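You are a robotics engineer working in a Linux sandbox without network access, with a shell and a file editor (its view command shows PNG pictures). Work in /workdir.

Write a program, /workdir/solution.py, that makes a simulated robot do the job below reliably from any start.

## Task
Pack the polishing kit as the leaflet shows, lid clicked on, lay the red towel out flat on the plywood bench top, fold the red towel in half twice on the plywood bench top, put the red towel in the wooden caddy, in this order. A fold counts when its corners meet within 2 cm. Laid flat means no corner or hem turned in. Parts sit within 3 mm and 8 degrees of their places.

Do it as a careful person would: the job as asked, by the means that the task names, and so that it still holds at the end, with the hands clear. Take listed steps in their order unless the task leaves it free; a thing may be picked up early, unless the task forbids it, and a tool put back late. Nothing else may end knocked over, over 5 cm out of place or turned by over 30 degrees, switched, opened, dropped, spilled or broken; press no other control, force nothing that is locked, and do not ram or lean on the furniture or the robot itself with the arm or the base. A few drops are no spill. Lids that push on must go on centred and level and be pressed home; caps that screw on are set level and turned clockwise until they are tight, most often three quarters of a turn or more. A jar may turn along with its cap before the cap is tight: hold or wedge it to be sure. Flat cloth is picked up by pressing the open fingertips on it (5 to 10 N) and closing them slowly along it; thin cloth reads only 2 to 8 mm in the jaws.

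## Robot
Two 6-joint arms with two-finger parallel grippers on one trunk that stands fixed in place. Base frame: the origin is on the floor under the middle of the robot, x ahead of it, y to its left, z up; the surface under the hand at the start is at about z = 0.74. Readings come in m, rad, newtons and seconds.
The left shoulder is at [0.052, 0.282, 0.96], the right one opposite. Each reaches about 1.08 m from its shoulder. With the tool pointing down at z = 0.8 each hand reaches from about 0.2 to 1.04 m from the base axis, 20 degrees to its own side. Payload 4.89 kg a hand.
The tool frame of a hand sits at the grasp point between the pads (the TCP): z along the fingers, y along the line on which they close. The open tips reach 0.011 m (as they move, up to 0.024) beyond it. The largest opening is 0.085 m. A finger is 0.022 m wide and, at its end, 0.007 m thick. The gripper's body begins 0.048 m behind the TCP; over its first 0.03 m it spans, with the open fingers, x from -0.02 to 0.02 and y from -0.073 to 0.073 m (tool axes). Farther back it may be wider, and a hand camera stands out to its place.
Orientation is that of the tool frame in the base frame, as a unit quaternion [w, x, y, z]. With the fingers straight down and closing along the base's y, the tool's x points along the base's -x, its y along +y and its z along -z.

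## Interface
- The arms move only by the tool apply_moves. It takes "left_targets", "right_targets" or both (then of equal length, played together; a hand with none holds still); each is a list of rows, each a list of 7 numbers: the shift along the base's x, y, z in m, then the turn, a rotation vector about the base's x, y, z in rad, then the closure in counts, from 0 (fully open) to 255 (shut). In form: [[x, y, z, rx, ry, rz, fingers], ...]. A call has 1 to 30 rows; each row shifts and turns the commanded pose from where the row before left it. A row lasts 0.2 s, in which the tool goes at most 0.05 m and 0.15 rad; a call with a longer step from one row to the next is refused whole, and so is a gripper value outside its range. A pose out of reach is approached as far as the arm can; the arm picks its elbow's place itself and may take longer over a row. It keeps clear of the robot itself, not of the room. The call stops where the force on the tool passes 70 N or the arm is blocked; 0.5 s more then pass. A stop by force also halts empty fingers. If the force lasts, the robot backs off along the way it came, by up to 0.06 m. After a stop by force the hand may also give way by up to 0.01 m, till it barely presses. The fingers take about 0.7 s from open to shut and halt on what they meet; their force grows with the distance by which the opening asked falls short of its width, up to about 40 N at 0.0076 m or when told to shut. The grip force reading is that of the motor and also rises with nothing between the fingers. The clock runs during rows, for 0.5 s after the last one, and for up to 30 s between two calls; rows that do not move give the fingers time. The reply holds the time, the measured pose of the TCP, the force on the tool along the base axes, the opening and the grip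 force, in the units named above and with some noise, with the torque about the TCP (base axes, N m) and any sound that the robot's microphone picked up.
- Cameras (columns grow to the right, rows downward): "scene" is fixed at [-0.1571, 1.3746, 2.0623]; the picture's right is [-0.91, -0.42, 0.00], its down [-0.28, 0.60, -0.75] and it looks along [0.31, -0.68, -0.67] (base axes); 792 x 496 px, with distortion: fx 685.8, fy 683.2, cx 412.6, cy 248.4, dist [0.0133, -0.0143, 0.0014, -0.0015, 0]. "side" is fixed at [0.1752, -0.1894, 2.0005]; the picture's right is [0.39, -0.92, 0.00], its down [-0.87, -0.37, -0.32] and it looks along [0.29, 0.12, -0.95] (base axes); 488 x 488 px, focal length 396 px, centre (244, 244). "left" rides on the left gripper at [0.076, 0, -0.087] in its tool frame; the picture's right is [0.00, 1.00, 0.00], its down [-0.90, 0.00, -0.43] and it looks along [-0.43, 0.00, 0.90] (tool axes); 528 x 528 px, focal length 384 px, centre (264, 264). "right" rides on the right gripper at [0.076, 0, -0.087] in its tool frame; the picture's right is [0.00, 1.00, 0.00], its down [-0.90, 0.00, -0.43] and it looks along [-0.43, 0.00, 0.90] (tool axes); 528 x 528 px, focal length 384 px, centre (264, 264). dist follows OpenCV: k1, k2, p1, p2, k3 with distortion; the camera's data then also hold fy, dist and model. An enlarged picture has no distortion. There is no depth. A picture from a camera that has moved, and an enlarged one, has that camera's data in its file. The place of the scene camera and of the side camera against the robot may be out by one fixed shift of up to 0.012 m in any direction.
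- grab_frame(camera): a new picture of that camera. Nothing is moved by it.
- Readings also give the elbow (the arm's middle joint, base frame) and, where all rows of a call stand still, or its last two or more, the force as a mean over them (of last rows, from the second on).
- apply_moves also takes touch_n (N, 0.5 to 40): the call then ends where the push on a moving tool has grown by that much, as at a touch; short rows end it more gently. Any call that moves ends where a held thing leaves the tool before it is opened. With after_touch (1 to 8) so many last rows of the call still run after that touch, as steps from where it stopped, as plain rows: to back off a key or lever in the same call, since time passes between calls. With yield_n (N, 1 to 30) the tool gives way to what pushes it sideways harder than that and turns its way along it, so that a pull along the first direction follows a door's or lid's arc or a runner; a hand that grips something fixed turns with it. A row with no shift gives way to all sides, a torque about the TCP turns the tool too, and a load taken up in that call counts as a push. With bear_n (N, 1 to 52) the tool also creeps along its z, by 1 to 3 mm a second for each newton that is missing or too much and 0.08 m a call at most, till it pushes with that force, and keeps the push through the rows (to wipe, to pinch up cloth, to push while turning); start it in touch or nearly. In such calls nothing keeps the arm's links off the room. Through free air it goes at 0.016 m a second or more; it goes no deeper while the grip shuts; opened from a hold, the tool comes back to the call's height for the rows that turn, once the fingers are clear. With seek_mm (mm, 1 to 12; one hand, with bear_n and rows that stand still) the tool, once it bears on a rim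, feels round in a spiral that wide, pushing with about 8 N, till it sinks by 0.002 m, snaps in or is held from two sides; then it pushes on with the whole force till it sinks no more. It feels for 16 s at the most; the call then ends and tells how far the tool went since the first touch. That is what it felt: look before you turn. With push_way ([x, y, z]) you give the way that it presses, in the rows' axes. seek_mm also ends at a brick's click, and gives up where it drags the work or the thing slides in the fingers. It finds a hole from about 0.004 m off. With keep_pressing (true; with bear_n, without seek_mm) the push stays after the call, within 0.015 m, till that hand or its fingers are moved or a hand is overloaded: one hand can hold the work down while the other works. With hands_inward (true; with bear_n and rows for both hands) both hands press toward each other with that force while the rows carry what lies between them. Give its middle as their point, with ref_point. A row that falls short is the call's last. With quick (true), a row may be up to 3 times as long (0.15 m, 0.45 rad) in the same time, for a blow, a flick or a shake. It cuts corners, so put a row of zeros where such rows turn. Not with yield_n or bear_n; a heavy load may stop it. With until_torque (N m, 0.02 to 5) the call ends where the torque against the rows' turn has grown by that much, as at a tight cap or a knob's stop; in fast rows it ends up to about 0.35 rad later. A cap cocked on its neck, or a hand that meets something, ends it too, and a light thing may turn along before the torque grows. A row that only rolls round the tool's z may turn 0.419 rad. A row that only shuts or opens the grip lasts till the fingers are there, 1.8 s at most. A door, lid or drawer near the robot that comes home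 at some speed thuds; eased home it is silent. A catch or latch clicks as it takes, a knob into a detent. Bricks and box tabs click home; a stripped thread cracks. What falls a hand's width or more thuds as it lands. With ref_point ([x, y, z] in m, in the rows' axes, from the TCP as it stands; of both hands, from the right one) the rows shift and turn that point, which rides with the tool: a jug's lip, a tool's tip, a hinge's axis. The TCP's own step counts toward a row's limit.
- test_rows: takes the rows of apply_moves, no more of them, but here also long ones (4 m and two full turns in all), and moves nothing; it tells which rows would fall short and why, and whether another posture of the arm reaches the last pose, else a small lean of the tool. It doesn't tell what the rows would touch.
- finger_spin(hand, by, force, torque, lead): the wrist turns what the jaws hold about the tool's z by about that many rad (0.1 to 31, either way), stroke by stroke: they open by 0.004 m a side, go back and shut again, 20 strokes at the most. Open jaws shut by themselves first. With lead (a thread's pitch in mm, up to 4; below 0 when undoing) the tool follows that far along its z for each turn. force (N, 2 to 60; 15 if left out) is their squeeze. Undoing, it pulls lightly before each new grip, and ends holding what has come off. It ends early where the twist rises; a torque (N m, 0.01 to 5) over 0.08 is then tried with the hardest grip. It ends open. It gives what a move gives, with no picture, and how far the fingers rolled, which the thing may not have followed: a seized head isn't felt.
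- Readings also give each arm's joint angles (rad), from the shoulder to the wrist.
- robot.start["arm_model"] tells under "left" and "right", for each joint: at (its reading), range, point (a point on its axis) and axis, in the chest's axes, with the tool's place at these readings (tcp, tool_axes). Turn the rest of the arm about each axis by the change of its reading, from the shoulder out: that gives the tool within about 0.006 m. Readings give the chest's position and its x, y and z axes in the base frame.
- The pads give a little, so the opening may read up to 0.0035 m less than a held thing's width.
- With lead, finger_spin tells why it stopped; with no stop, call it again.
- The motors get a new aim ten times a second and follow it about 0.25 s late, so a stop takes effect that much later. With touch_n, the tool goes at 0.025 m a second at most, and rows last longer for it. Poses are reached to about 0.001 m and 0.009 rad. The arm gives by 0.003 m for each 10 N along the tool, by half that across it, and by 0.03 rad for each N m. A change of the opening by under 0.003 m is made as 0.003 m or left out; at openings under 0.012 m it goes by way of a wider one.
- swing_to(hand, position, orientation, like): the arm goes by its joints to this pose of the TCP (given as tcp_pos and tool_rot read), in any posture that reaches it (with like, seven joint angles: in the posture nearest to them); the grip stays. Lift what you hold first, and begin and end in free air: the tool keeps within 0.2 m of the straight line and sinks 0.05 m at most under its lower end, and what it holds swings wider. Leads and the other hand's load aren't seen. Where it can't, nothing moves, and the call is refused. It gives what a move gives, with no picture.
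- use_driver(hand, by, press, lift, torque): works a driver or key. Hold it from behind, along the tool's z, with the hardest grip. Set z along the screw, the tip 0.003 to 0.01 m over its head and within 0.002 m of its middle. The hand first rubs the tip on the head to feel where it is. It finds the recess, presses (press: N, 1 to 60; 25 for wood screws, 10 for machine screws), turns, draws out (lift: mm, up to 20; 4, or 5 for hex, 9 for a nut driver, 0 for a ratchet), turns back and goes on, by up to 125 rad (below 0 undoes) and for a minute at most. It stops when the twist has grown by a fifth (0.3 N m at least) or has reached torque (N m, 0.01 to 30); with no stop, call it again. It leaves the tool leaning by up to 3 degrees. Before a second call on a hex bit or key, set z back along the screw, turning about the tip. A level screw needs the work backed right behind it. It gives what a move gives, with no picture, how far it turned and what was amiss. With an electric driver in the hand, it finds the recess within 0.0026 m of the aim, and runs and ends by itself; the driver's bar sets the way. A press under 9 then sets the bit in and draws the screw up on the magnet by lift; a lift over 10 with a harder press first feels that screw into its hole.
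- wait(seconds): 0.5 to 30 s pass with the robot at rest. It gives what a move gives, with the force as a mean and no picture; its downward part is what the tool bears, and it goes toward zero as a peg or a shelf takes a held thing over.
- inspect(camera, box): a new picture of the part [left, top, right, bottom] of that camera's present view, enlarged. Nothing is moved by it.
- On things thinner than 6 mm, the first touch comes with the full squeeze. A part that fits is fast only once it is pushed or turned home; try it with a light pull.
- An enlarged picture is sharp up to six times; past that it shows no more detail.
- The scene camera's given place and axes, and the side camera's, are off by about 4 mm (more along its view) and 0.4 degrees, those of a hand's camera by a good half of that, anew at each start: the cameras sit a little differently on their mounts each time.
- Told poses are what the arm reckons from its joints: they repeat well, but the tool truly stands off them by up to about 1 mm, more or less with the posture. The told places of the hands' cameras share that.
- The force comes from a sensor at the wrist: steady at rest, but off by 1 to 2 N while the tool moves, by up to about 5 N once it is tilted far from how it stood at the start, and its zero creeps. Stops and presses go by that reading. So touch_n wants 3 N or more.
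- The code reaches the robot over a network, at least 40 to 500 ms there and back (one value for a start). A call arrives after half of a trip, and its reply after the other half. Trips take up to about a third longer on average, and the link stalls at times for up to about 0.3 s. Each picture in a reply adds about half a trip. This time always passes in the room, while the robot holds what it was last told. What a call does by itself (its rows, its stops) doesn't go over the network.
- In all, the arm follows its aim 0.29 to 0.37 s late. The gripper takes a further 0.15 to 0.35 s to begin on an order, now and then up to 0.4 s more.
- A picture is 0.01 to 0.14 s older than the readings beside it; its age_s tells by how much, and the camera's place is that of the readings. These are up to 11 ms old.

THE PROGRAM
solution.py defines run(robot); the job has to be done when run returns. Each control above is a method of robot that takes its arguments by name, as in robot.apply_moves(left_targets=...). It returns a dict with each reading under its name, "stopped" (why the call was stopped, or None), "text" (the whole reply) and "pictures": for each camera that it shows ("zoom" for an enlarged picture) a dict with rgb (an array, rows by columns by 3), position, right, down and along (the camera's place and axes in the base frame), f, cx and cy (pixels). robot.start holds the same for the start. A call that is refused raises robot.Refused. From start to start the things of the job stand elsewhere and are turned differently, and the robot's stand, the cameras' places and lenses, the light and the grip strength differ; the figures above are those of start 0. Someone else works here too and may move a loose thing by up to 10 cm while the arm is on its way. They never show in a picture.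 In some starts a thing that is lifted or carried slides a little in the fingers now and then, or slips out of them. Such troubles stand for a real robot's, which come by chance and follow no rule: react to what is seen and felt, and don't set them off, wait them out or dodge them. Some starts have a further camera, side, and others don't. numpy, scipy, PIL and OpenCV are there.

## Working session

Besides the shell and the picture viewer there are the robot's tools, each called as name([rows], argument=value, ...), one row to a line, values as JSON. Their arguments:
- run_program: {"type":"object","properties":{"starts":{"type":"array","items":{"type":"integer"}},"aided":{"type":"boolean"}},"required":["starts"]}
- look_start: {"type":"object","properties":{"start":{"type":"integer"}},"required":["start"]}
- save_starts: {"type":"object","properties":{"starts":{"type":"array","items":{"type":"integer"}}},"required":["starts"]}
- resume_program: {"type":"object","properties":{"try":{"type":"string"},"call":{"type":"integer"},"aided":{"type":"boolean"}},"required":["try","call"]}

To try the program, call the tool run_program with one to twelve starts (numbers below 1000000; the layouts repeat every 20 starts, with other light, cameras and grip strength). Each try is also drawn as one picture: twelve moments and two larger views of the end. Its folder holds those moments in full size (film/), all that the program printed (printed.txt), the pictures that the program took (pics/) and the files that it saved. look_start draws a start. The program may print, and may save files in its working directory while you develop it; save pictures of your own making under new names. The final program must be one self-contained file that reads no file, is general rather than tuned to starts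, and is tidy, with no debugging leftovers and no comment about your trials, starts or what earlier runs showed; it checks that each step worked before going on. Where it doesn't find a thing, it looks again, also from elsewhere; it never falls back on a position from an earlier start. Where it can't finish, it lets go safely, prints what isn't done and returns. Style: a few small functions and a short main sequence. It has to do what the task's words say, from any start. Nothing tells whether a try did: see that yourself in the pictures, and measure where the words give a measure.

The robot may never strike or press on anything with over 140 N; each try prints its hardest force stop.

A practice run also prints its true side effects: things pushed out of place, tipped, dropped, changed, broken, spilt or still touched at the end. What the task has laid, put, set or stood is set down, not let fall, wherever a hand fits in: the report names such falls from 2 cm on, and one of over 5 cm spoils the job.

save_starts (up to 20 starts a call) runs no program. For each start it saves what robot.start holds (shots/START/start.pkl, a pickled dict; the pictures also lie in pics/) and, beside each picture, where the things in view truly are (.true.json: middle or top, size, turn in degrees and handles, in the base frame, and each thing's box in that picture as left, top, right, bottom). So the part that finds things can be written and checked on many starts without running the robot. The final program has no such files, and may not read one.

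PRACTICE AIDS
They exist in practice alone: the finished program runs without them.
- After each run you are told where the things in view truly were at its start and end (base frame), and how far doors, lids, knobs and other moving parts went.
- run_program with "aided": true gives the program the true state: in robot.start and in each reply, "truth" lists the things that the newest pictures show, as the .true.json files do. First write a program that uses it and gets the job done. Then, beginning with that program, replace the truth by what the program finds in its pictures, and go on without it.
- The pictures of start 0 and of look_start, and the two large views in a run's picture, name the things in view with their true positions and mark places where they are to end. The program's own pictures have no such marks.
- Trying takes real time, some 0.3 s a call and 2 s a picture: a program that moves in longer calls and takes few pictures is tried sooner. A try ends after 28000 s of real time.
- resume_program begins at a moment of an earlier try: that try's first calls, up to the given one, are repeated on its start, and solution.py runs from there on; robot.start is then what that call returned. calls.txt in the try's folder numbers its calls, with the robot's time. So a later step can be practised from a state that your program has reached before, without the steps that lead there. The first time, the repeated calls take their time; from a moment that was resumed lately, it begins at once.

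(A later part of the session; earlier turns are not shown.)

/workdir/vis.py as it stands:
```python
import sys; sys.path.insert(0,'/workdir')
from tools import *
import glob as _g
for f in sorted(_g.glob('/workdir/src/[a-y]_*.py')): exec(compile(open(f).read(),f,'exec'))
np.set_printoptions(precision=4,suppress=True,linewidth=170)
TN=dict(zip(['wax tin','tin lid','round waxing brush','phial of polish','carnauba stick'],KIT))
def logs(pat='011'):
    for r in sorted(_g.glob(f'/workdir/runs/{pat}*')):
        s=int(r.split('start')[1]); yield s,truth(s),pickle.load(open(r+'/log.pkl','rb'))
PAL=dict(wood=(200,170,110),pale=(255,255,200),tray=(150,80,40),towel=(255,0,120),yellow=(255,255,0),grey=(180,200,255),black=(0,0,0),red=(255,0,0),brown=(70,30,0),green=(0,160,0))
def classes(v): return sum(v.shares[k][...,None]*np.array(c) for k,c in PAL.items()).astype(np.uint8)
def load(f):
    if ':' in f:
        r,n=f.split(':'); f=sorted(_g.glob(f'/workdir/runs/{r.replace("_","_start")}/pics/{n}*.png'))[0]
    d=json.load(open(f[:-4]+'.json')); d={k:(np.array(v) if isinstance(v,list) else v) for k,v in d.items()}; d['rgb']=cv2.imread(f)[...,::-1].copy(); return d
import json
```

run_program(starts=[1020,1021,1022,1023,1024,1025,1026,1027,1028,1029])

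```text
start 1020: the program ran to its end; ended at 629 s after 306 calls; force stops 0; side effects: none; picture: runs/117_start1020/film.png
truly, at the start (base frame, m): wooden caddy middle [0.595, -0.325, 0.755], turned -96.0 degrees; wax tin middle [0.707, -0.134, 0.755], turned -45.0 degrees; round waxing brush middle [0.563, -0.151, 0.776], turned -95.0 degrees; phial of polish middle [0.395, -0.145, 0.776], turned -19.0 degrees; carnauba stick middle [0.437, -0.082, 0.765], turned 133.0 degrees; tin lid middle [0.604, -0.01, 0.745], turned 83.0 degrees; red towel middle [0.523, 0.196, 0.744], its own corners [[0.484, 0.166, 0.742], [0.386, 0.011, 0.741], [0.522, 0.238, 0.742], [0.672, 0.373, 0.741]], 68% lying open; plywood bench top top [0.69, 0.015, 0.74], turned -90.0 degrees; wooden caddy top [0.558, -0.321, 0.745], turned -96.0 degrees
truly, at the end (base frame, m): wooden caddy middle [0.596, -0.325, 0.755], turned -96.0 degrees; wax tin middle [0.716, -0.261, 0.767], turned -36.0 degrees; round waxing brush middle [0.708, -0.324, 0.788], turned -61.0 degrees; phial of polish middle [0.702, -0.379, 0.788], turned 61.0 degrees; carnauba stick middle [0.697, -0.427, 0.777], turned -153.0 degrees; tin lid middle [0.716, -0.261, 0.78], turned 83.0 degrees; red towel middle [0.561, -0.324, 0.748], its own corners [[0.631, -0.41, 0.749], [0.628, -0.408, 0.748], [0.629, -0.409, 0.746], [0.631, -0.405, 0.751]], 26% lying open; plywood bench top top [0.69, 0.015, 0.74], turned -90.0 degrees; wooden caddy top [0.559, -0.321, 0.745], turned -96.0 degrees
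Trying again: the wax tin is not where it was

start 1021: the program ran to its end; ended at 601 s after 306 calls; force stops 0; side effects: none; picture: runs/117_start1021/film.png
truly, at the start (base frame, m): wooden caddy middle [0.749, -0.358, 0.755], turned -2.0 degrees; wax tin middle [0.777, -0.127, 0.755], turned -88.0 degrees; round waxing brush middle [0.739, -0.043, 0.776], turned 24.0 degrees; phial of polish middle [0.56, -0.261, 0.776], turned -47.0 degrees; carnauba stick middle [0.521, -0.15, 0.765], turned 50.0 degrees; tin lid middle [0.668, -0.132, 0.745], turned -139.0 degrees; red towel middle [0.634, 0.195, 0.744], its own corners [[0.594, 0.166, 0.742], [0.493, 0.013, 0.741], [0.634, 0.237, 0.742], [0.787, 0.369, 0.741]], 68% lying open; plywood bench top top [0.79, -0.035, 0.74], turned -90.0 degrees; wooden caddy top [0.748, -0.395, 0.745], turned -2.0 degrees; leaflet middle [1.002, -0.188, 0.873], turned -87.0 degrees
truly, at the end (base frame, m): wooden caddy middle [0.749, -0.357, 0.755], turned -2.0 degrees; wax tin middle [0.675, -0.243, 0.767], turned -65.0 degrees; round waxing brush middle [0.737, -0.245, 0.788], turned 25.0 degrees; phial of polish middle [0.793, -0.246, 0.788], turned -47.0 degrees; carnauba stick middle [0.841, -0.247, 0.777], turned 51.0 degrees; tin lid middle [0.675, -0.243, 0.779], turned 175.0 degrees; red towel middle [0.739, -0.393, 0.749], its own corners [[0.661, -0.47, 0.75], [0.658, -0.465, 0.748], [0.659, -0.472, 0.746], [0.664, -0.47, 0.751]], 26% lying open; plywood bench top top [0.79, -0.035, 0.74], turned -90.0 degrees; wooden caddy top [0.748, -0.394, 0.745], turned -2.0 degrees

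start 1022: the program ran to its end; ended at 636 s after 311 calls; force stops 0; side effects: none; picture: runs/117_start1022/film.png
truly, at the start (base frame, m): wooden caddy middle [0.619, -0.336, 0.755], turned 6.0 degrees; wax tin middle [0.819, 0.041, 0.755], turned 124.0 degrees; round waxing brush middle [0.794, -0.154, 0.776], turned 0.0 degrees; phial of polish middle [0.518, -0.114, 0.776], turned -86.0 degrees; carnauba stick middle [0.698, 0.013, 0.765], turned -165.0 degrees; tin lid middle [0.837, -0.061, 0.745], turned -80.0 degrees; red towel middle [0.689, 0.226, 0.744], its own corners [[0.65, 0.197, 0.742], [0.552, 0.041, 0.741], [0.688, 0.268, 0.742], [0.838, 0.403, 0.741]], 68% lying open; plywood bench top top [0.79, 0.015, 0.74], turned -90.0 degrees; wooden caddy top [0.623, -0.373, 0.745], turned 6.0 degrees
truly, at the end (base frame, m): wooden caddy middle [0.619, -0.336, 0.755], turned 6.0 degrees; wax tin middle [0.531, -0.233, 0.767], turned 123.0 degrees; round waxing brush middle [0.593, -0.226, 0.788], turned -1.0 degrees; phial of polish middle [0.648, -0.22, 0.788], turned -85.0 degrees; carnauba stick middle [0.696, -0.215, 0.777], turned -165.0 degrees; tin lid middle [0.531, -0.233, 0.779], turned -92.0 degrees; red towel middle [0.625, -0.378, 0.749], its own corners [[0.552, -0.456, 0.752], [0.552, -0.459, 0.748], [0.551, -0.461, 0.746], [0.556, -0.456, 0.754]], 26% lying open; plywood bench top top [0.79, 0.015, 0.74], turned -90.0 degrees; wooden caddy top [0.623, -0.373, 0.745], turned 6.0 degrees

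start 1023: the program ran to its end; ended at 613 s after 294 calls; force stops 0; side effects: none; picture: runs/117_start1023/film.png
truly, at the start (base frame, m): wooden caddy middle [0.713, -0.333, 0.755], turned 12.0 degrees; wax tin middle [0.852, -0.061, 0.755], turned -25.0 degrees; round waxing brush middle [0.646, -0.088, 0.776], turned -176.0 degrees; phial of polish middle [0.817, 0.087, 0.776], turned -41.0 degrees; carnauba stick middle [0.542, -0.001, 0.765], turned 26.0 degrees; tin lid middle [0.728, -0.029, 0.745], turned 57.0 degrees; red towel middle [0.667, 0.217, 0.744], its own corners [[0.629, 0.185, 0.742], [0.538, 0.026, 0.741], [0.664, 0.259, 0.742], [0.807, 0.401, 0.741]], 68% lying open; plywood bench top top [0.84, 0.015, 0.74], turned -90.0 degrees; wooden caddy top [0.721, -0.369, 0.745], turned 12.0 degrees
truly, at the end (base frame, m): wooden caddy middle [0.713, -0.333, 0.755], turned 12.0 degrees; wax tin middle [0.614, -0.24, 0.767], turned -25.0 degrees; round waxing brush middle [0.675, -0.226, 0.788], turned -176.0 degrees; phial of polish middle [0.729, -0.215, 0.788], turned -30.0 degrees; carnauba stick middle [0.776, -0.205, 0.777], turned 26.0 degrees; tin lid middle [0.614, -0.24, 0.779], turned 57.0 degrees; red towel middle [0.716, -0.371, 0.749], its own corners [[0.626, -0.306, 0.749], [0.629, -0.311, 0.747], [0.629, -0.309, 0.746], [0.628, -0.311, 0.755]], 26% lying open; plywood bench top top [0.84, 0.015, 0.74], turned -90.0 degrees; wooden caddy top [0.72, -0.369, 0.745], turned 12.0 degrees

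start 1024: the program ran to its end; ended at 604 s after 274 calls; force stops 0; side effects: none; picture: runs/117_start1024/film.png
truly, at the start (base frame, m): wooden caddy middle [0.716, -0.373, 0.755], turned -19.0 degrees; wax tin middle [0.83, 0.025, 0.755], turned 1.0 degrees; round waxing brush middle [0.836, -0.128, 0.776], turned 125.0 degrees; phial of polish middle [0.553, -0.058, 0.776], turned 73.0 degrees; carnauba stick middle [0.531, -0.13, 0.765], turned -7.0 degrees; tin lid middle [0.749, -0.127, 0.745], turned -69.0 degrees; red towel middle [0.682, 0.221, 0.744], its own corners [[0.639, 0.197, 0.742], [0.52, 0.057, 0.741], [0.687, 0.262, 0.742], [0.854, 0.375, 0.741]], 68% lying open; plywood bench top top [0.84, 0.015, 0.74], turned -90.0 degrees; wooden caddy top [0.704, -0.408, 0.745], turned -19.0 degrees
truly, at the end (base frame, m): wooden caddy middle [0.716, -0.373, 0.755], turned -19.0 degrees; wax tin middle [0.68, -0.242, 0.767], turned 1.0 degrees; round waxing brush middle [0.739, -0.262, 0.788], turned 114.0 degrees; phial of polish middle [0.791, -0.281, 0.788], turned 62.0 degrees; carnauba stick middle [0.837, -0.296, 0.777], turned -18.0 degrees; tin lid middle [0.68, -0.242, 0.779], turned -68.0 degrees; red towel middle [0.7, -0.413, 0.75], its own corners [[0.597, -0.451, 0.749], [0.6, -0.45, 0.748], [0.596, -0.452, 0.746], [0.603, -0.454, 0.753]], 26% lying open; plywood bench top top [0.84, 0.015, 0.74], turned -90.0 degrees; wooden caddy top [0.704, -0.408, 0.745], turned -19.0 degrees

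start 1025: the program ran to its end; ended at 684 s after 287 calls; force stops 0; side effects: none; picture: runs/117_start1025/film.png
truly, at the start (base frame, m): wooden caddy middle [0.76, -0.482, 0.755], turned 88.0 degrees; wax tin middle [0.897, -0.293, 0.755], turned 104.0 degrees; round waxing brush middle [0.717, -0.243, 0.776], turned -179.0 degrees; phial of polish middle [0.826, -0.101, 0.776], turned -154.0 degrees; carnauba stick middle [0.705, -0.17, 0.765], turned -142.0 degrees; tin lid middle [0.85, -0.202, 0.745], turned -47.0 degrees; red towel middle [0.768, 0.095, 0.744], its own corners [[0.722, 0.076, 0.742], [0.589, -0.051, 0.741], [0.777, 0.136, 0.742], [0.955, 0.231, 0.741]], 68% lying open; plywood bench top top [0.89, -0.135, 0.74], turned -90.0 degrees; wooden caddy top [0.797, -0.484, 0.745], turned 88.0 degrees
truly, at the end (base frame, m): wooden caddy middle [0.758, -0.481, 0.755], turned 87.0 degrees; wax tin middle [0.642, -0.552, 0.767], turned 69.0 degrees; round waxing brush middle [0.646, -0.489, 0.788], turned -157.0 degrees; phial of polish middle [0.648, -0.434, 0.788], turned -85.0 degrees; carnauba stick middle [0.65, -0.386, 0.777], turned -62.0 degrees; tin lid middle [0.642, -0.552, 0.779], turned -138.0 degrees; red towel middle [0.797, -0.485, 0.749], its own corners [[0.712, -0.553, 0.75], [0.714, -0.553, 0.748], [0.712, -0.553, 0.746], [0.716, -0.554, 0.754]], 26% lying open; plywood bench top top [0.89, -0.135, 0.74], turned -90.0 degrees; wooden caddy top [0.795, -0.482, 0.745], turned 87.0 degrees
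Trying again: the wax tin is not where it was

start 1026: the program ran to its end; ended at 690 s after 298 calls; force stops 0; side effects: none; picture: runs/117_start1026/film.png
truly, at the start (base frame, m): wooden caddy middle [0.752, -0.422, 0.755], turned 88.0 degrees; wax tin middle [0.884, -0.216, 0.755], turned -97.0 degrees; round waxing brush middle [0.691, -0.214, 0.776], turned 116.0 degrees; phial of polish middle [0.752, -0.241, 0.776], turned -125.0 degrees; carnauba stick middle [0.701, -0.108, 0.765], turned 82.0 degrees; tin lid middle [0.851, -0.098, 0.745], turned 179.0 degrees; red towel middle [0.776, 0.108, 0.744], its own corners [[0.745, 0.07, 0.742], [0.684, -0.102, 0.745], [0.766, 0.148, 0.742], [0.882, 0.313, 0.741]], 68% lying open; plywood bench top top [0.89, -0.085, 0.74], turned -90.0 degrees; wooden caddy top [0.789, -0.424, 0.745], turned 88.0 degrees
truly, at the end (base frame, m): wooden caddy middle [0.752, -0.422, 0.755], turned 87.0 degrees; wax tin middle [0.637, -0.493, 0.767], turned -98.0 degrees; round waxing brush middle [0.639, -0.431, 0.788], turned 36.0 degrees; phial of polish middle [0.642, -0.376, 0.788], turned -56.0 degrees; carnauba stick middle [0.644, -0.328, 0.777], turned 1.0 degrees; tin lid middle [0.637, -0.493, 0.779], turned 180.0 degrees; red towel middle [0.793, -0.427, 0.748], its own corners [[0.706, -0.495, 0.749], [0.707, -0.493, 0.748], [0.706, -0.493, 0.746], [0.709, -0.494, 0.752]], 26% lying open; plywood bench top top [0.89, -0.085, 0.74], turned -90.0 degrees; wooden caddy top [0.789, -0.423, 0.745], turned 87.0 degrees

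start 1027: the program ran to its end; ended at 644 s after 289 calls; force stops 0; side effects: none; picture: runs/117_start1027/film.png
truly, at the start (base frame, m): wooden caddy middle [0.691, -0.268, 0.755], turned -91.0 degrees; wax tin middle [0.771, -0.011, 0.755], turned 172.0 degrees; round waxing brush middle [0.864, -0.079, 0.776], turned -67.0 degrees; phial of polish middle [0.599, -0.038, 0.776], turned 176.0 degrees; carnauba stick middle [0.666, -0.061, 0.765], turned 42.0 degrees; tin lid middle [0.766, -0.098, 0.745], turned 88.0 degrees; red towel middle [0.695, 0.205, 0.744], its own corners [[0.652, 0.18, 0.742], [0.539, 0.035, 0.741], [0.698, 0.247, 0.742], [0.861, 0.366, 0.741]], 68% lying open; plywood bench top top [0.84, 0.015, 0.74], turned -90.0 degrees; wooden caddy top [0.655, -0.268, 0.745], turned -91.0 degrees
truly, at the end (base frame, m): wooden caddy middle [0.691, -0.267, 0.755], turned -91.0 degrees; wax tin middle [0.805, -0.192, 0.767], turned 138.0 degrees; round waxing brush middle [0.803, -0.255, 0.788], turned -147.0 degrees; phial of polish middle [0.803, -0.31, 0.788], turned 96.0 degrees; carnauba stick middle [0.802, -0.357, 0.777], turned -39.0 degrees; tin lid middle [0.805, -0.191, 0.78], turned 19.0 degrees; red towel middle [0.651, -0.265, 0.749], its own corners [[0.733, -0.193, 0.75], [0.732, -0.192, 0.747], [0.733, -0.193, 0.746], [0.723, -0.188, 0.754]], 26% lying open; plywood bench top top [0.84, 0.015, 0.74], turned -90.0 degrees; wooden caddy top [0.654, -0.267, 0.745], turned -91.0 degrees

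start 1028: the program ran to its end; ended at 737 s after 296 calls; force stops 0; side effects: none; picture: runs/117_start1028/film.png
truly, at the start (base frame, m): wooden caddy middle [0.721, -0.292, 0.755], turned 104.0 degrees; wax tin middle [0.878, -0.03, 0.755], turned -172.0 degrees; round waxing brush middle [0.534, -0.042, 0.776], turned -161.0 degrees; phial of polish middle [0.717, 0.006, 0.776], turned 72.0 degrees; carnauba stick middle [0.634, -0.023, 0.765], turned -69.0 degrees; tin lid middle [0.731, -0.092, 0.745], turned 98.0 degrees; red towel middle [0.719, 0.257, 0.744], its own corners [[0.676, 0.234, 0.742], [0.555, 0.095, 0.741], [0.725, 0.299, 0.742], [0.893, 0.409, 0.741]], 67% lying open; plywood bench top top [0.84, 0.015, 0.74], turned -90.0 degrees; wooden caddy top [0.757, -0.283, 0.745], turned 104.0 degrees
truly, at the end (base frame, m): wooden caddy middle [0.721, -0.292, 0.755], turned 104.0 degrees; wax tin middle [0.631, -0.394, 0.767], turned 153.0 degrees; round waxing brush middle [0.615, -0.332, 0.788], turned 141.0 degrees; phial of polish middle [0.602, -0.279, 0.788], turned 15.0 degrees; carnauba stick middle [0.59, -0.232, 0.777], turned -137.0 degrees; tin lid middle [0.631, -0.394, 0.779], turned 98.0 degrees; red towel middle [0.756, -0.282, 0.748], its own corners [[0.66, -0.227, 0.749], [0.665, -0.226, 0.747], [0.666, -0.224, 0.746], [0.661, -0.231, 0.752]], 26% lying open; plywood bench top top [0.84, 0.015, 0.74], turned -90.0 degrees; wooden caddy top [0.757, -0.283, 0.745], turned 104.0 degrees

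start 1029: the program ran to its end; ended at 619 s after 294 calls; force stops 0; side effects: none; picture: runs/117_start1029/film.png
truly, at the start (base frame, m): wooden caddy middle [0.823, -0.503, 0.755], turned 8.0 degrees; wax tin middle [0.898, -0.14, 0.755], turned 18.0 degrees; round waxing brush middle [0.986, -0.274, 0.776], turned -80.0 degrees; phial of polish middle [0.831, -0.218, 0.776], turned -137.0 degrees; carnauba stick middle [0.74, -0.26, 0.765], turned 18.0 degrees; tin lid middle [0.795, -0.093, 0.745], turned -3.0 degrees; red towel middle [0.753, 0.137, 0.744], its own corners [[0.709, 0.116, 0.742], [0.581, -0.015, 0.741], [0.761, 0.178, 0.742], [0.935, 0.279, 0.741]], 68% lying open; plywood bench top top [0.89, -0.085, 0.74], turned -90.0 degrees; wooden caddy top [0.828, -0.54, 0.745], turned 8.0 degrees
truly, at the end (base frame, m): wooden caddy middle [0.823, -0.503, 0.755], turned 8.0 degrees; wax tin middle [0.732, -0.402, 0.767], turned 18.0 degrees; round waxing brush middle [0.793, -0.394, 0.788], turned -79.0 degrees; phial of polish middle [0.848, -0.386, 0.788], turned -136.0 degrees; carnauba stick middle [0.895, -0.38, 0.777], turned 18.0 degrees; tin lid middle [0.732, -0.402, 0.779], turned -3.0 degrees; red towel middle [0.843, -0.534, 0.75], its own corners [[0.913, -0.611, 0.751], [0.91, -0.61, 0.75], [0.913, -0.61, 0.748], [0.909, -0.604, 0.754]], 25% lying open; plywood bench top top [0.89, -0.085, 0.74], turned -90.0 degrees; wooden caddy top [0.828, -0.54, 0.745], turned 8.0 degrees
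```

```bash
cd /workdir && cat tmp/flat.py && ./py tmp/flat.py 117 && ls runs/117_start1020
```

```text
from vis import *
import glob,sys
from PIL import Image,ImageDraw
runs=sorted(glob.glob(f'/workdir/runs/{sys.argv[1]}_*')); S=250; W=Image.new('RGB',(S*6,S*((len(runs)+1)//2)))
for k,r in enumerate(runs):
    got={}
    for f in sorted(glob.glob(r+'/pics/*_right.png'))[-22:]:
        p=load(f)
        if p['position'][2]<1.02: continue
        v=View(p); o=outline_in(v)
        if o is None or not in_sight(v,np.c_[o,[BENCH]*len(o)]).all(): continue
        a=area_of(o)/TOWEL**2; m=box_of(o)[0]
        key=0 if a>0.88 else 1 if 0.42<a<0.55 else 2 if a<0.3 else None
        if key is not None and (key==2 or key not in got): got[key]=(rect(p,m,np.array([0,-1]),np.array([-1,0]),S,S,(0.46 if key<2 else 0.40)/S,BENCH),a)
    for key,(im,a) in got.items():
        im=Image.fromarray(im); ImageDraw.Draw(im).text((3,3),f'{r[-4:]} {a:.3f}',fill=(0,255,255)); W.paste(im,((k%2*3+key)*S,k//2*S))
W.save('/workdir/tmp/sheet.png')
calls.txt
film
film.png
pics
printed.txt
solution.py
```

View /workdir/tmp/sheet.png

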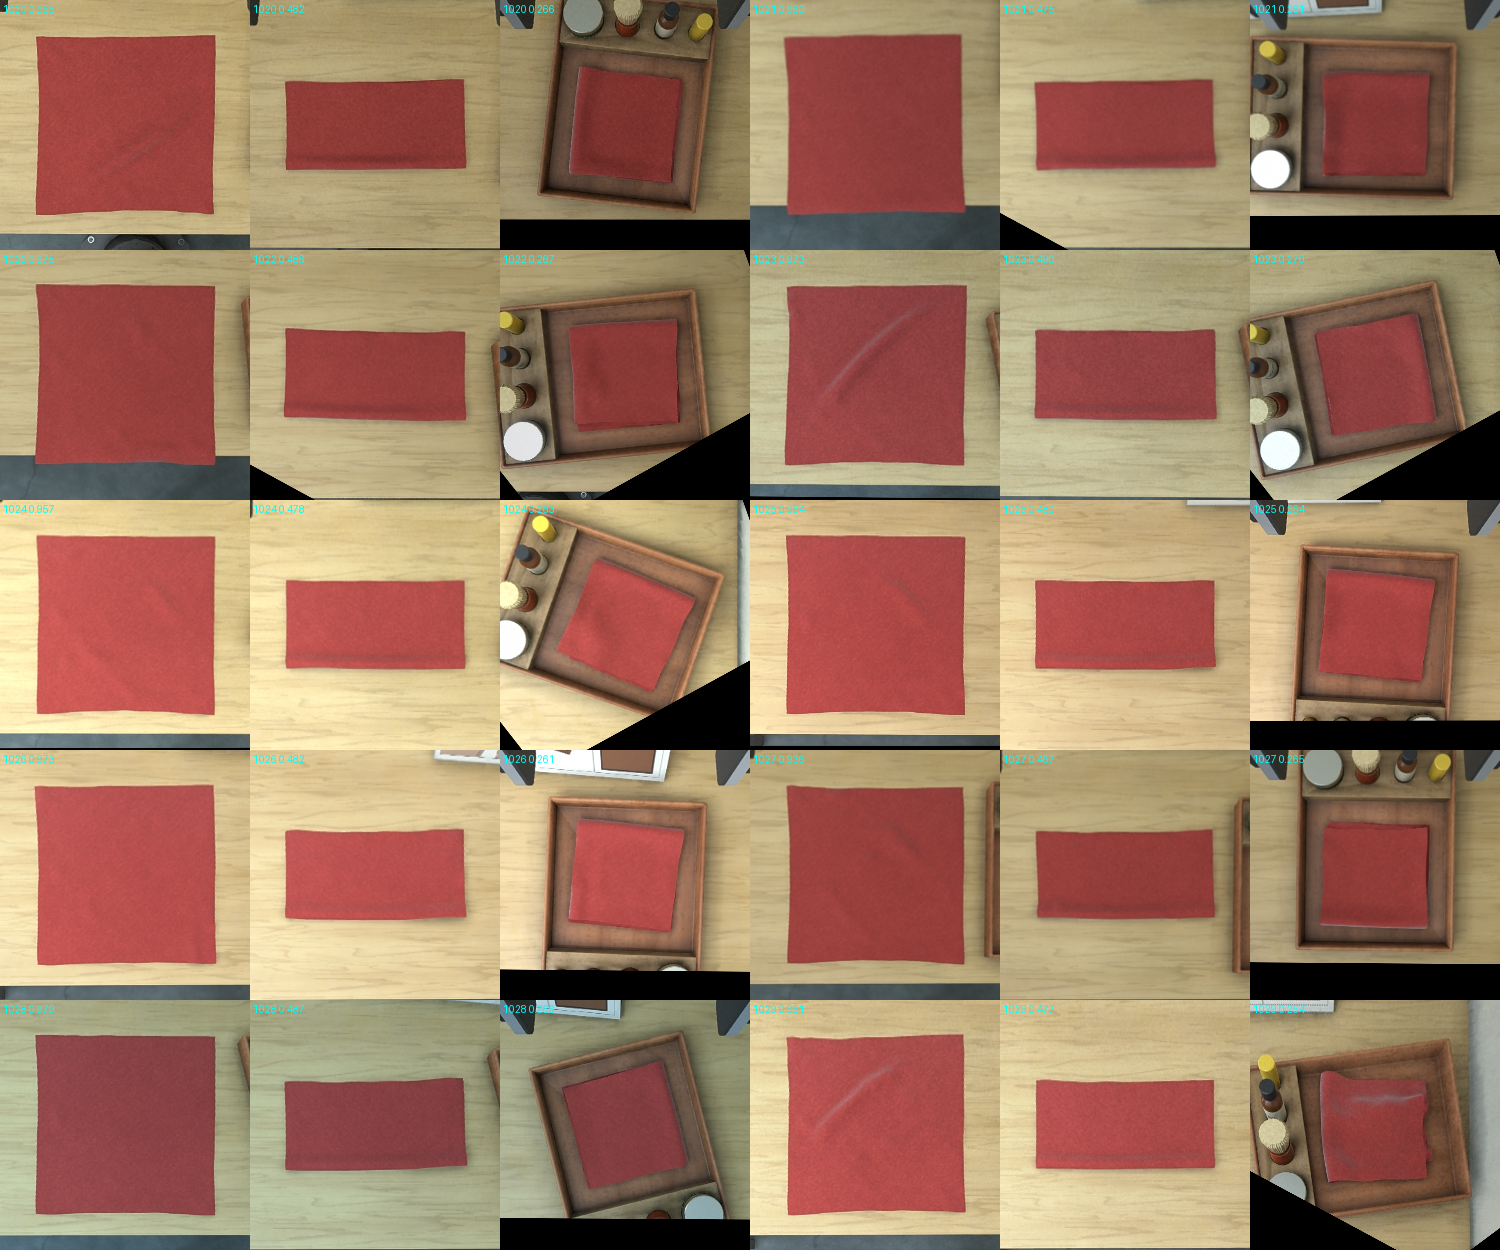

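View /workdir/runs/117_start1029/film.png

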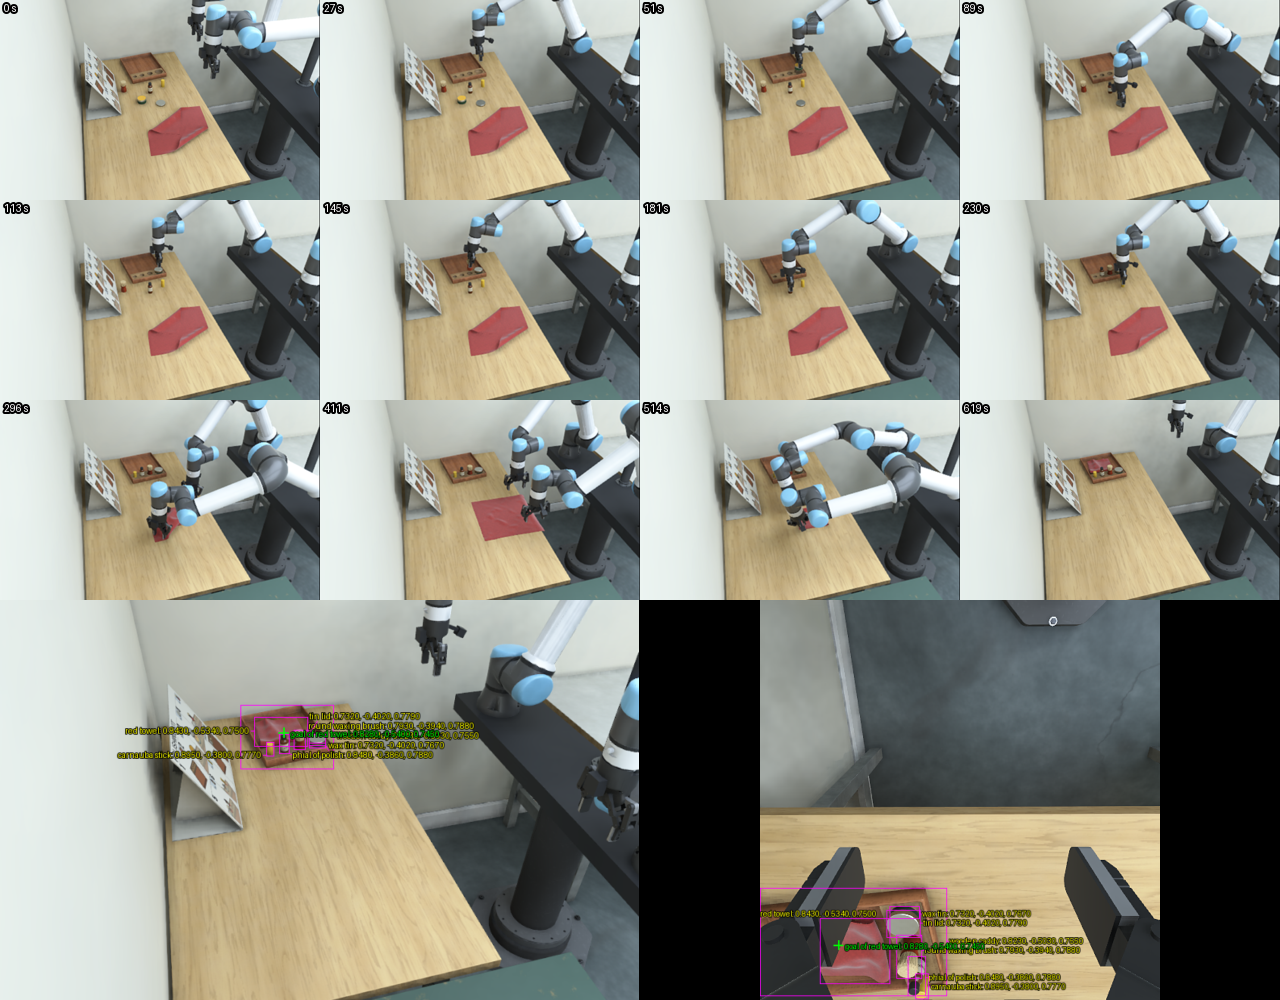

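run_program(starts=[1030,1031,1032,1033,1034,1035,1036,1037,1038,1039])

```text
start 1030: the program ran to its end; ended at 655 s after 318 calls; force stops 0; side effects: none; picture: runs/118_start1030/film.png
truly, at the start (base frame, m): wooden caddy middle [0.634, -0.356, 0.755], turned 8.0 degrees; wax tin middle [0.715, -0.031, 0.755], turned 105.0 degrees; round waxing brush middle [0.515, -0.144, 0.776], turned 138.0 degrees; phial of polish middle [0.372, 0.093, 0.776], turned 69.0 degrees; carnauba stick middle [0.446, -0.052, 0.765], turned 125.0 degrees; tin lid middle [0.661, -0.138, 0.745], turned 99.0 degrees; red towel middle [0.558, 0.226, 0.744], its own corners [[0.532, 0.185, 0.742], [0.494, 0.005, 0.741], [0.543, 0.265, 0.742], [0.636, 0.444, 0.741]], 68% lying open; plywood bench top top [0.69, 0.015, 0.74], turned -90.0 degrees; wooden caddy top [0.639, -0.392, 0.745], turned 8.0 degrees; leaflet middle [0.907, -0.124, 0.873], turned -94.0 degrees
truly, at the end (base frame, m): wooden caddy middle [0.633, -0.355, 0.755], turned 8.0 degrees; wax tin middle [0.541, -0.254, 0.767], turned 105.0 degrees; round waxing brush middle [0.603, -0.246, 0.788], turned 137.0 degrees; phial of polish middle [0.657, -0.238, 0.788], turned 68.0 degrees; carnauba stick middle [0.705, -0.231, 0.777], turned 125.0 degrees; tin lid middle [0.541, -0.254, 0.779], turned 167.0 degrees; red towel middle [0.642, -0.392, 0.749], its own corners [[0.724, -0.465, 0.75], [0.724, -0.465, 0.747], [0.723, -0.466, 0.746], [0.721, -0.459, 0.752]], 26% lying open; plywood bench top top [0.69, 0.015, 0.74], turned -90.0 degrees; wooden caddy top [0.638, -0.392, 0.745], turned 8.0 degrees

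start 1031: the program ran to its end; ended at 642 s after 326 calls; force stops 0; side effects: none; picture: runs/118_start1031/film.png
truly, at the start (base frame, m): wooden caddy middle [0.684, -0.364, 0.755], turned -31.0 degrees; wax tin middle [0.761, -0.022, 0.755], turned -90.0 degrees; round waxing brush middle [0.59, -0.049, 0.776], turned 129.0 degrees; phial of polish middle [0.5, -0.086, 0.776], turned -31.0 degrees; carnauba stick middle [0.521, -0.033, 0.765], turned -73.0 degrees; tin lid middle [0.789, -0.106, 0.745], turned 138.0 degrees; red towel middle [0.668, 0.24, 0.744], its own corners [[0.622, 0.222, 0.742], [0.485, 0.099, 0.741], [0.678, 0.28, 0.742], [0.858, 0.37, 0.741]], 68% lying open; plywood bench top top [0.79, 0.015, 0.74], turned -90.0 degrees; wooden caddy top [0.665, -0.395, 0.745], turned -31.0 degrees
truly, at the end (base frame, m): wooden caddy middle [0.683, -0.363, 0.755], turned -31.0 degrees; wax tin middle [0.674, -0.228, 0.767], turned -79.0 degrees; round waxing brush middle [0.727, -0.26, 0.788], turned 106.0 degrees; phial of polish middle [0.775, -0.288, 0.788], turned -76.0 degrees; carnauba stick middle [0.817, -0.312, 0.777], turned -96.0 degrees; tin lid middle [0.674, -0.228, 0.779], turned 137.0 degrees; red towel middle [0.661, -0.39, 0.749], its own corners [[0.767, -0.373, 0.749], [0.768, -0.371, 0.748], [0.769, -0.367, 0.746], [0.766, -0.369, 0.753]], 26% lying open; plywood bench top top [0.79, 0.015, 0.74], turned -90.0 degrees; wooden caddy top [0.664, -0.395, 0.745], turned -31.0 degrees

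start 1032: the program ran to its end; ended at 725 s after 290 calls; force stops 0; side effects: none; picture: runs/118_start1032/film.png
truly, at the start (base frame, m): wooden caddy middle [0.763, -0.422, 0.755], turned -11.0 degrees; wax tin middle [0.854, -0.156, 0.755], turned 84.0 degrees; round waxing brush middle [0.613, -0.146, 0.776], turned -63.0 degrees; phial of polish middle [0.722, -0.199, 0.776], turned -74.0 degrees; carnauba stick middle [0.787, -0.038, 0.765], turned 78.0 degrees; tin lid middle [0.703, -0.065, 0.745], turned -180.0 degrees; red towel middle [0.733, 0.164, 0.744], its own corners [[0.695, 0.132, 0.742], [0.604, -0.027, 0.741], [0.731, 0.206, 0.742], [0.874, 0.347, 0.741]], 68% lying open; plywood bench top top [0.84, -0.035, 0.74], turned -90.0 degrees; wooden caddy top [0.756, -0.458, 0.745], turned -11.0 degrees
truly, at the end (base frame, m): wooden caddy middle [0.762, -0.422, 0.755], turned -11.0 degrees; wax tin middle [0.709, -0.297, 0.767], turned 84.0 degrees; round waxing brush middle [0.77, -0.309, 0.788], turned -63.0 degrees; phial of polish middle [0.824, -0.32, 0.788], turned -75.0 degrees; carnauba stick middle [0.871, -0.329, 0.777], turned 78.0 degrees; tin lid middle [0.709, -0.297, 0.779], turned -179.0 degrees; red towel middle [0.749, -0.46, 0.749], its own corners [[0.658, -0.523, 0.749], [0.66, -0.518, 0.748], [0.66, -0.514, 0.746], [0.66, -0.521, 0.754]], 26% lying open; plywood bench top top [0.84, -0.035, 0.74], turned -90.0 degrees; wooden caddy top [0.755, -0.458, 0.745], turned -11.0 degrees

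start 1033: the program ran to its end; ended at 704 s after 321 calls; force stops 0; side effects: none; picture: runs/118_start1033/film.png
truly, at the start (base frame, m): wooden caddy middle [0.678, -0.313, 0.755], turned -90.0 degrees; wax tin middle [0.824, -0.116, 0.755], turned -46.0 degrees; round waxing brush middle [0.561, -0.14, 0.776], turned -112.0 degrees; phial of polish middle [0.627, -0.086, 0.776], turned 107.0 degrees; carnauba stick middle [0.667, -0.155, 0.765], turned 68.0 degrees; tin lid middle [0.721, -0.086, 0.745], turned 87.0 degrees; red towel middle [0.69, 0.194, 0.744], its own corners [[0.659, 0.155, 0.742], [0.603, -0.019, 0.741], [0.678, 0.234, 0.742], [0.789, 0.402, 0.741]], 68% lying open; plywood bench top top [0.84, -0.035, 0.74], turned -90.0 degrees; wooden caddy top [0.641, -0.313, 0.745], turned -90.0 degrees; leaflet middle [0.997, -0.235, 0.873], turned -97.0 degrees
truly, at the end (base frame, m): wooden caddy middle [0.677, -0.313, 0.755], turned -89.0 degrees; wax tin middle [0.789, -0.235, 0.767], turned -87.0 degrees; round waxing brush middle [0.789, -0.297, 0.788], turned -78.0 degrees; phial of polish middle [0.789, -0.353, 0.788], turned -172.0 degrees; carnauba stick middle [0.79, -0.4, 0.777], turned -2.0 degrees; tin lid middle [0.789, -0.235, 0.78], turned 89.0 degrees; red towel middle [0.635, -0.315, 0.749], its own corners [[0.713, -0.234, 0.749], [0.711, -0.24, 0.747], [0.714, -0.245, 0.746], [0.71, -0.234, 0.751]], 27% lying open; plywood bench top top [0.84, -0.035, 0.74], turned -90.0 degrees; wooden caddy top [0.64, -0.313, 0.745], turned -89.0 degrees
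Trying again: the wax tin slipped out
Trying again: the caddy has moved

start 1034: the program ran to its end; ended at 615 s after 300 calls; force stops 0; side effects: none; picture: runs/118_start1034/film.png
truly, at the start (base frame, m): wooden caddy middle [0.575, -0.339, 0.755], turned -116.0 degrees; wax tin middle [0.695, -0.104, 0.755], turned 71.0 degrees; round waxing brush middle [0.612, 0.008, 0.776], turned -165.0 degrees; phial of polish middle [0.433, -0.056, 0.776], turned 111.0 degrees; carnauba stick middle [0.388, 0.11, 0.765], turned 179.0 degrees; tin lid middle [0.568, -0.09, 0.745], turned -49.0 degrees; red towel middle [0.577, 0.262, 0.744], its own corners [[0.533, 0.242, 0.742], [0.403, 0.112, 0.741], [0.586, 0.303, 0.742], [0.761, 0.402, 0.741]], 68% lying open; plywood bench top top [0.69, 0.015, 0.74], turned -90.0 degrees; wooden caddy top [0.542, -0.323, 0.745], turned -116.0 degrees; leaflet middle [0.893, -0.035, 0.873], turned -91.0 degrees
truly, at the end (base frame, m): wooden caddy middle [0.575, -0.339, 0.755], turned -116.0 degrees; wax tin middle [0.71, -0.32, 0.767], turned 72.0 degrees; round waxing brush middle [0.681, -0.376, 0.788], turned -120.0 degrees; phial of polish middle [0.657, -0.426, 0.788], turned -178.0 degrees; carnauba stick middle [0.635, -0.468, 0.777], turned -113.0 degrees; tin lid middle [0.71, -0.32, 0.779], turned -48.0 degrees; red towel middle [0.536, -0.323, 0.748], its own corners [[0.644, -0.29, 0.749], [0.642, -0.292, 0.747], [0.641, -0.295, 0.746], [0.638, -0.288, 0.751]], 27% lying open; plywood bench top top [0.69, 0.015, 0.74], turned -90.0 degrees; wooden caddy top [0.542, -0.323, 0.745], turned -116.0 degrees

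start 1035: the program ran to its end; ended at 647 s after 304 calls; force stops 0; side effects: none; picture: runs/118_start1035/film.png
truly, at the start (base frame, m): wooden caddy middle [0.723, -0.358, 0.755], turned -103.0 degrees; wax tin middle [0.846, -0.157, 0.755], turned 164.0 degrees; round waxing brush middle [0.76, -0.032, 0.776], turned 125.0 degrees; phial of polish middle [0.642, -0.089, 0.776], turned 41.0 degrees; carnauba stick middle [0.584, -0.157, 0.765], turned 52.0 degrees; tin lid middle [0.749, -0.114, 0.745], turned -14.0 degrees; red towel middle [0.735, 0.186, 0.744], its own corners [[0.7, 0.151, 0.742], [0.624, -0.017, 0.741], [0.728, 0.227, 0.742], [0.857, 0.381, 0.741]], 68% lying open; plywood bench top top [0.84, -0.035, 0.74], turned -90.0 degrees; wooden caddy top [0.687, -0.35, 0.745], turned -103.0 degrees
truly, at the end (base frame, m): wooden caddy middle [0.723, -0.355, 0.755], turned -103.0 degrees; wax tin middle [0.85, -0.306, 0.767], turned 164.0 degrees; round waxing brush middle [0.835, -0.368, 0.788], turned -166.0 degrees; phial of polish middle [0.823, -0.421, 0.788], turned 87.0 degrees; carnauba stick middle [0.812, -0.468, 0.777], turned -88.0 degrees; tin lid middle [0.85, -0.306, 0.779], turned -61.0 degrees; red towel middle [0.682, -0.347, 0.749], its own corners [[0.777, -0.288, 0.749], [0.774, -0.291, 0.747], [0.774, -0.298, 0.746], [0.771, -0.286, 0.753]], 27% lying open; plywood bench top top [0.84, -0.035, 0.74], turned -90.0 degrees; wooden caddy top [0.687, -0.346, 0.745], turned -103.0 degrees
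Trying again: the phial slipped out

start 1036: the program ran to its end; ended at 573 s after 296 calls; force stops 0; side effects: none; picture: runs/118_start1036/film.png
truly, at the start (base frame, m): wooden caddy middle [0.582, -0.327, 0.755], turned -122.0 degrees; wax tin middle [0.688, -0.065, 0.755], turned -87.0 degrees; round waxing brush middle [0.526, -0.062, 0.776], turned 159.0 degrees; phial of polish middle [0.644, 0.077, 0.776], turned 157.0 degrees; carnauba stick middle [0.375, -0.044, 0.765], turned -132.0 degrees; tin lid middle [0.604, -0.084, 0.745], turned 119.0 degrees; red towel middle [0.553, 0.244, 0.744], its own corners [[0.521, 0.206, 0.742], [0.461, 0.032, 0.741], [0.542, 0.284, 0.742], [0.657, 0.45, 0.741]], 68% lying open; plywood bench top top [0.69, 0.015, 0.74], turned -90.0 degrees; wooden caddy top [0.551, -0.308, 0.745], turned -122.0 degrees; leaflet middle [0.898, -0.194, 0.873], turned -92.0 degrees
truly, at the end (base frame, m): wooden caddy middle [0.583, -0.328, 0.755], turned -122.0 degrees; wax tin middle [0.719, -0.322, 0.767], turned -85.0 degrees; round waxing brush middle [0.685, -0.376, 0.788], turned -155.0 degrees; phial of polish middle [0.656, -0.423, 0.788], turned -134.0 degrees; carnauba stick middle [0.63, -0.463, 0.777], turned -74.0 degrees; tin lid middle [0.719, -0.322, 0.78], turned 115.0 degrees; red towel middle [0.552, -0.308, 0.748], its own corners [[0.662, -0.287, 0.749], [0.659, -0.289, 0.747], [0.657, -0.293, 0.746], [0.656, -0.281, 0.751]], 27% lying open; plywood bench top top [0.69, 0.015, 0.74], turned -90.0 degrees; wooden caddy top [0.552, -0.308, 0.745], turned -122.0 degrees

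start 1037: the program ran to its end; ended at 595 s after 304 calls; force stops 0; side effects: none; picture: runs/118_start1037/film.png
truly, at the start (base frame, m): wooden caddy middle [0.683, -0.376, 0.755], turned 18.0 degrees; wax tin middle [0.778, -0.049, 0.755], turned -3.0 degrees; round waxing brush middle [0.584, -0.07, 0.776], turned -38.0 degrees; phial of polish middle [0.485, -0.049, 0.776], turned -170.0 degrees; carnauba stick middle [0.6, -0.148, 0.765], turned -24.0 degrees; tin lid middle [0.693, -0.005, 0.745], turned 99.0 degrees; red towel middle [0.629, 0.244, 0.744], its own corners [[0.595, 0.209, 0.742], [0.524, 0.039, 0.741], [0.621, 0.285, 0.742], [0.746, 0.443, 0.741]], 68% lying open; plywood bench top top [0.79, 0.015, 0.74], turned -90.0 degrees; wooden caddy top [0.694, -0.411, 0.745], turned 18.0 degrees
truly, at the end (base frame, m): wooden caddy middle [0.682, -0.376, 0.755], turned 18.0 degrees; wax tin middle [0.575, -0.293, 0.767], turned -3.0 degrees; round waxing brush middle [0.634, -0.273, 0.788], turned -27.0 degrees; phial of polish middle [0.686, -0.256, 0.788], turned -170.0 degrees; carnauba stick middle [0.732, -0.242, 0.777], turned -13.0 degrees; tin lid middle [0.575, -0.293, 0.779], turned 99.0 degrees; red towel middle [0.694, -0.407, 0.75], its own corners [[0.776, -0.469, 0.75], [0.784, -0.463, 0.748], [0.787, -0.465, 0.746], [0.783, -0.458, 0.754]], 26% lying open; plywood bench top top [0.79, 0.015, 0.74], turned -90.0 degrees; wooden caddy top [0.693, -0.411, 0.745], turned 18.0 degrees

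start 1038: the program ran to its end; ended at 667 s after 303 calls; force stops 0; side effects: none; picture: runs/118_start1038/film.png
truly, at the start (base frame, m): wooden caddy middle [0.805, -0.442, 0.755], turned 3.0 degrees; wax tin middle [0.924, -0.166, 0.755], turned 14.0 degrees; round waxing brush middle [0.576, 0.003, 0.777], turned 155.0 degrees; phial of polish middle [0.798, -0.087, 0.776], turned -38.0 degrees; carnauba stick middle [0.703, -0.176, 0.765], turned 173.0 degrees; tin lid middle [0.823, -0.211, 0.745], turned -101.0 degrees; red towel middle [0.753, 0.157, 0.744], its own corners [[0.71, 0.135, 0.742], [0.585, -0.003, 0.741], [0.759, 0.199, 0.742], [0.929, 0.307, 0.741]], 67% lying open; plywood bench top top [0.89, -0.085, 0.74], turned -90.0 degrees; wooden caddy top [0.808, -0.479, 0.745], turned 3.0 degrees
truly, at the end (base frame, m): wooden caddy middle [0.805, -0.442, 0.755], turned 3.0 degrees; wax tin middle [0.722, -0.336, 0.767], turned 15.0 degrees; round waxing brush middle [0.785, -0.331, 0.788], turned 156.0 degrees; phial of polish middle [0.839, -0.328, 0.788], turned -38.0 degrees; carnauba stick middle [0.887, -0.326, 0.777], turned 173.0 degrees; tin lid middle [0.722, -0.336, 0.779], turned -55.0 degrees; red towel middle [0.806, -0.482, 0.749], its own corners [[0.733, -0.561, 0.75], [0.733, -0.563, 0.747], [0.73, -0.562, 0.746], [0.737, -0.562, 0.753]], 26% lying open; plywood bench top top [0.89, -0.085, 0.74], turned -90.0 degrees; wooden caddy top [0.807, -0.479, 0.745], turned 3.0 degrees

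start 1039: the program ran to its end; ended at 626 s after 305 calls; force stops 0; side effects: none; picture: runs/118_start1039/film.png
truly, at the start (base frame, m): wooden caddy middle [0.667, -0.377, 0.755], turned 23.0 degrees; wax tin middle [0.714, 0.014, 0.755], turned -94.0 degrees; round waxing brush middle [0.522, -0.031, 0.776], turned -92.0 degrees; phial of polish middle [0.481, -0.14, 0.776], turned 170.0 degrees; carnauba stick middle [0.776, -0.119, 0.765], turned -22.0 degrees; tin lid middle [0.812, -0.054, 0.745], turned 85.0 degrees; red towel middle [0.653, 0.262, 0.744], its own corners [[0.607, 0.244, 0.742], [0.471, 0.121, 0.741], [0.663, 0.303, 0.742], [0.843, 0.394, 0.741]], 68% lying open; plywood bench top top [0.79, 0.015, 0.74], turned -90.0 degrees; wooden caddy top [0.681, -0.411, 0.745], turned 23.0 degrees
truly, at the end (base frame, m): wooden caddy middle [0.667, -0.376, 0.755], turned 22.0 degrees; wax tin middle [0.553, -0.302, 0.767], turned -93.0 degrees; round waxing brush middle [0.611, -0.278, 0.788], turned -81.0 degrees; phial of polish middle [0.662, -0.256, 0.788], turned -178.0 degrees; carnauba stick middle [0.706, -0.238, 0.777], turned -11.0 degrees; tin lid middle [0.553, -0.302, 0.779], turned 64.0 degrees; red towel middle [0.681, -0.405, 0.748], its own corners [[0.58, -0.367, 0.75], [0.58, -0.366, 0.748], [0.581, -0.367, 0.746], [0.581, -0.372, 0.753]], 26% lying open; plywood bench top top [0.79, 0.015, 0.74], turned -90.0 degrees; wooden caddy top [0.681, -0.41, 0.745], turned 22.0 degrees
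```

```bash
cd /workdir && ./py tmp/flat.py 118
cat runs/118_start1033/printed.txt; grep -n -i -E "stop|slip|heard|thud" runs/118_start1033/calls.txt | head -20; head -5 runs/118_start1033/calls.txt; ls runs/118_start1033/pics | head -80
```

```text
Trying again: the wax tin slipped out
Trying again: the caddy has moved
1 2.7 s apply_moves
2 2.9 s grab_frame
3 5.7 s apply_moves
4 5.9 s grab_frame
5 11.6 s apply_moves
000_left.json
000_left.png
000_right.json
000_right.png
000_scene.json
000_scene.png
000_side.json
000_side.png
002_right.json
002_right.png
005_right.json
005_right.png
008_right.json
008_right.png
011_right.json
011_right.png
013_right.json
013_right.png
016_right.json
016_right.png
018_right.json
018_right.png
020_right.json
020_right.png
028_right.json
028_right.png
037_right.json
037_right.png
040_right.json
040_right.png
042_right.json
042_right.png
045_right.json
045_right.png
047_right.json
047_right.png
053_right.json
053_right.png
062_right.json
062_right.png
075_right.json
075_right.png
078_right.json
078_right.png
080_right.json
080_right.png
087_right.json
087_right.png
092_right.json
092_right.png
106_right.json
106_right.png
108_right.json
108_right.png
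111_right.json
111_right.png
115_right.json
115_right.png
120_right.json
120_right.png
132_right.json
132_right.png
135_right.json
135_right.png
137_right.json
137_right.png
140_right.json
140_right.png
147_right.json
147_right.png
159_right.json
159_right.png
161_right.json
161_right.png
163_right.json
163_right.png
170_right.json
170_right.png
175_right.json
175_right.png
```

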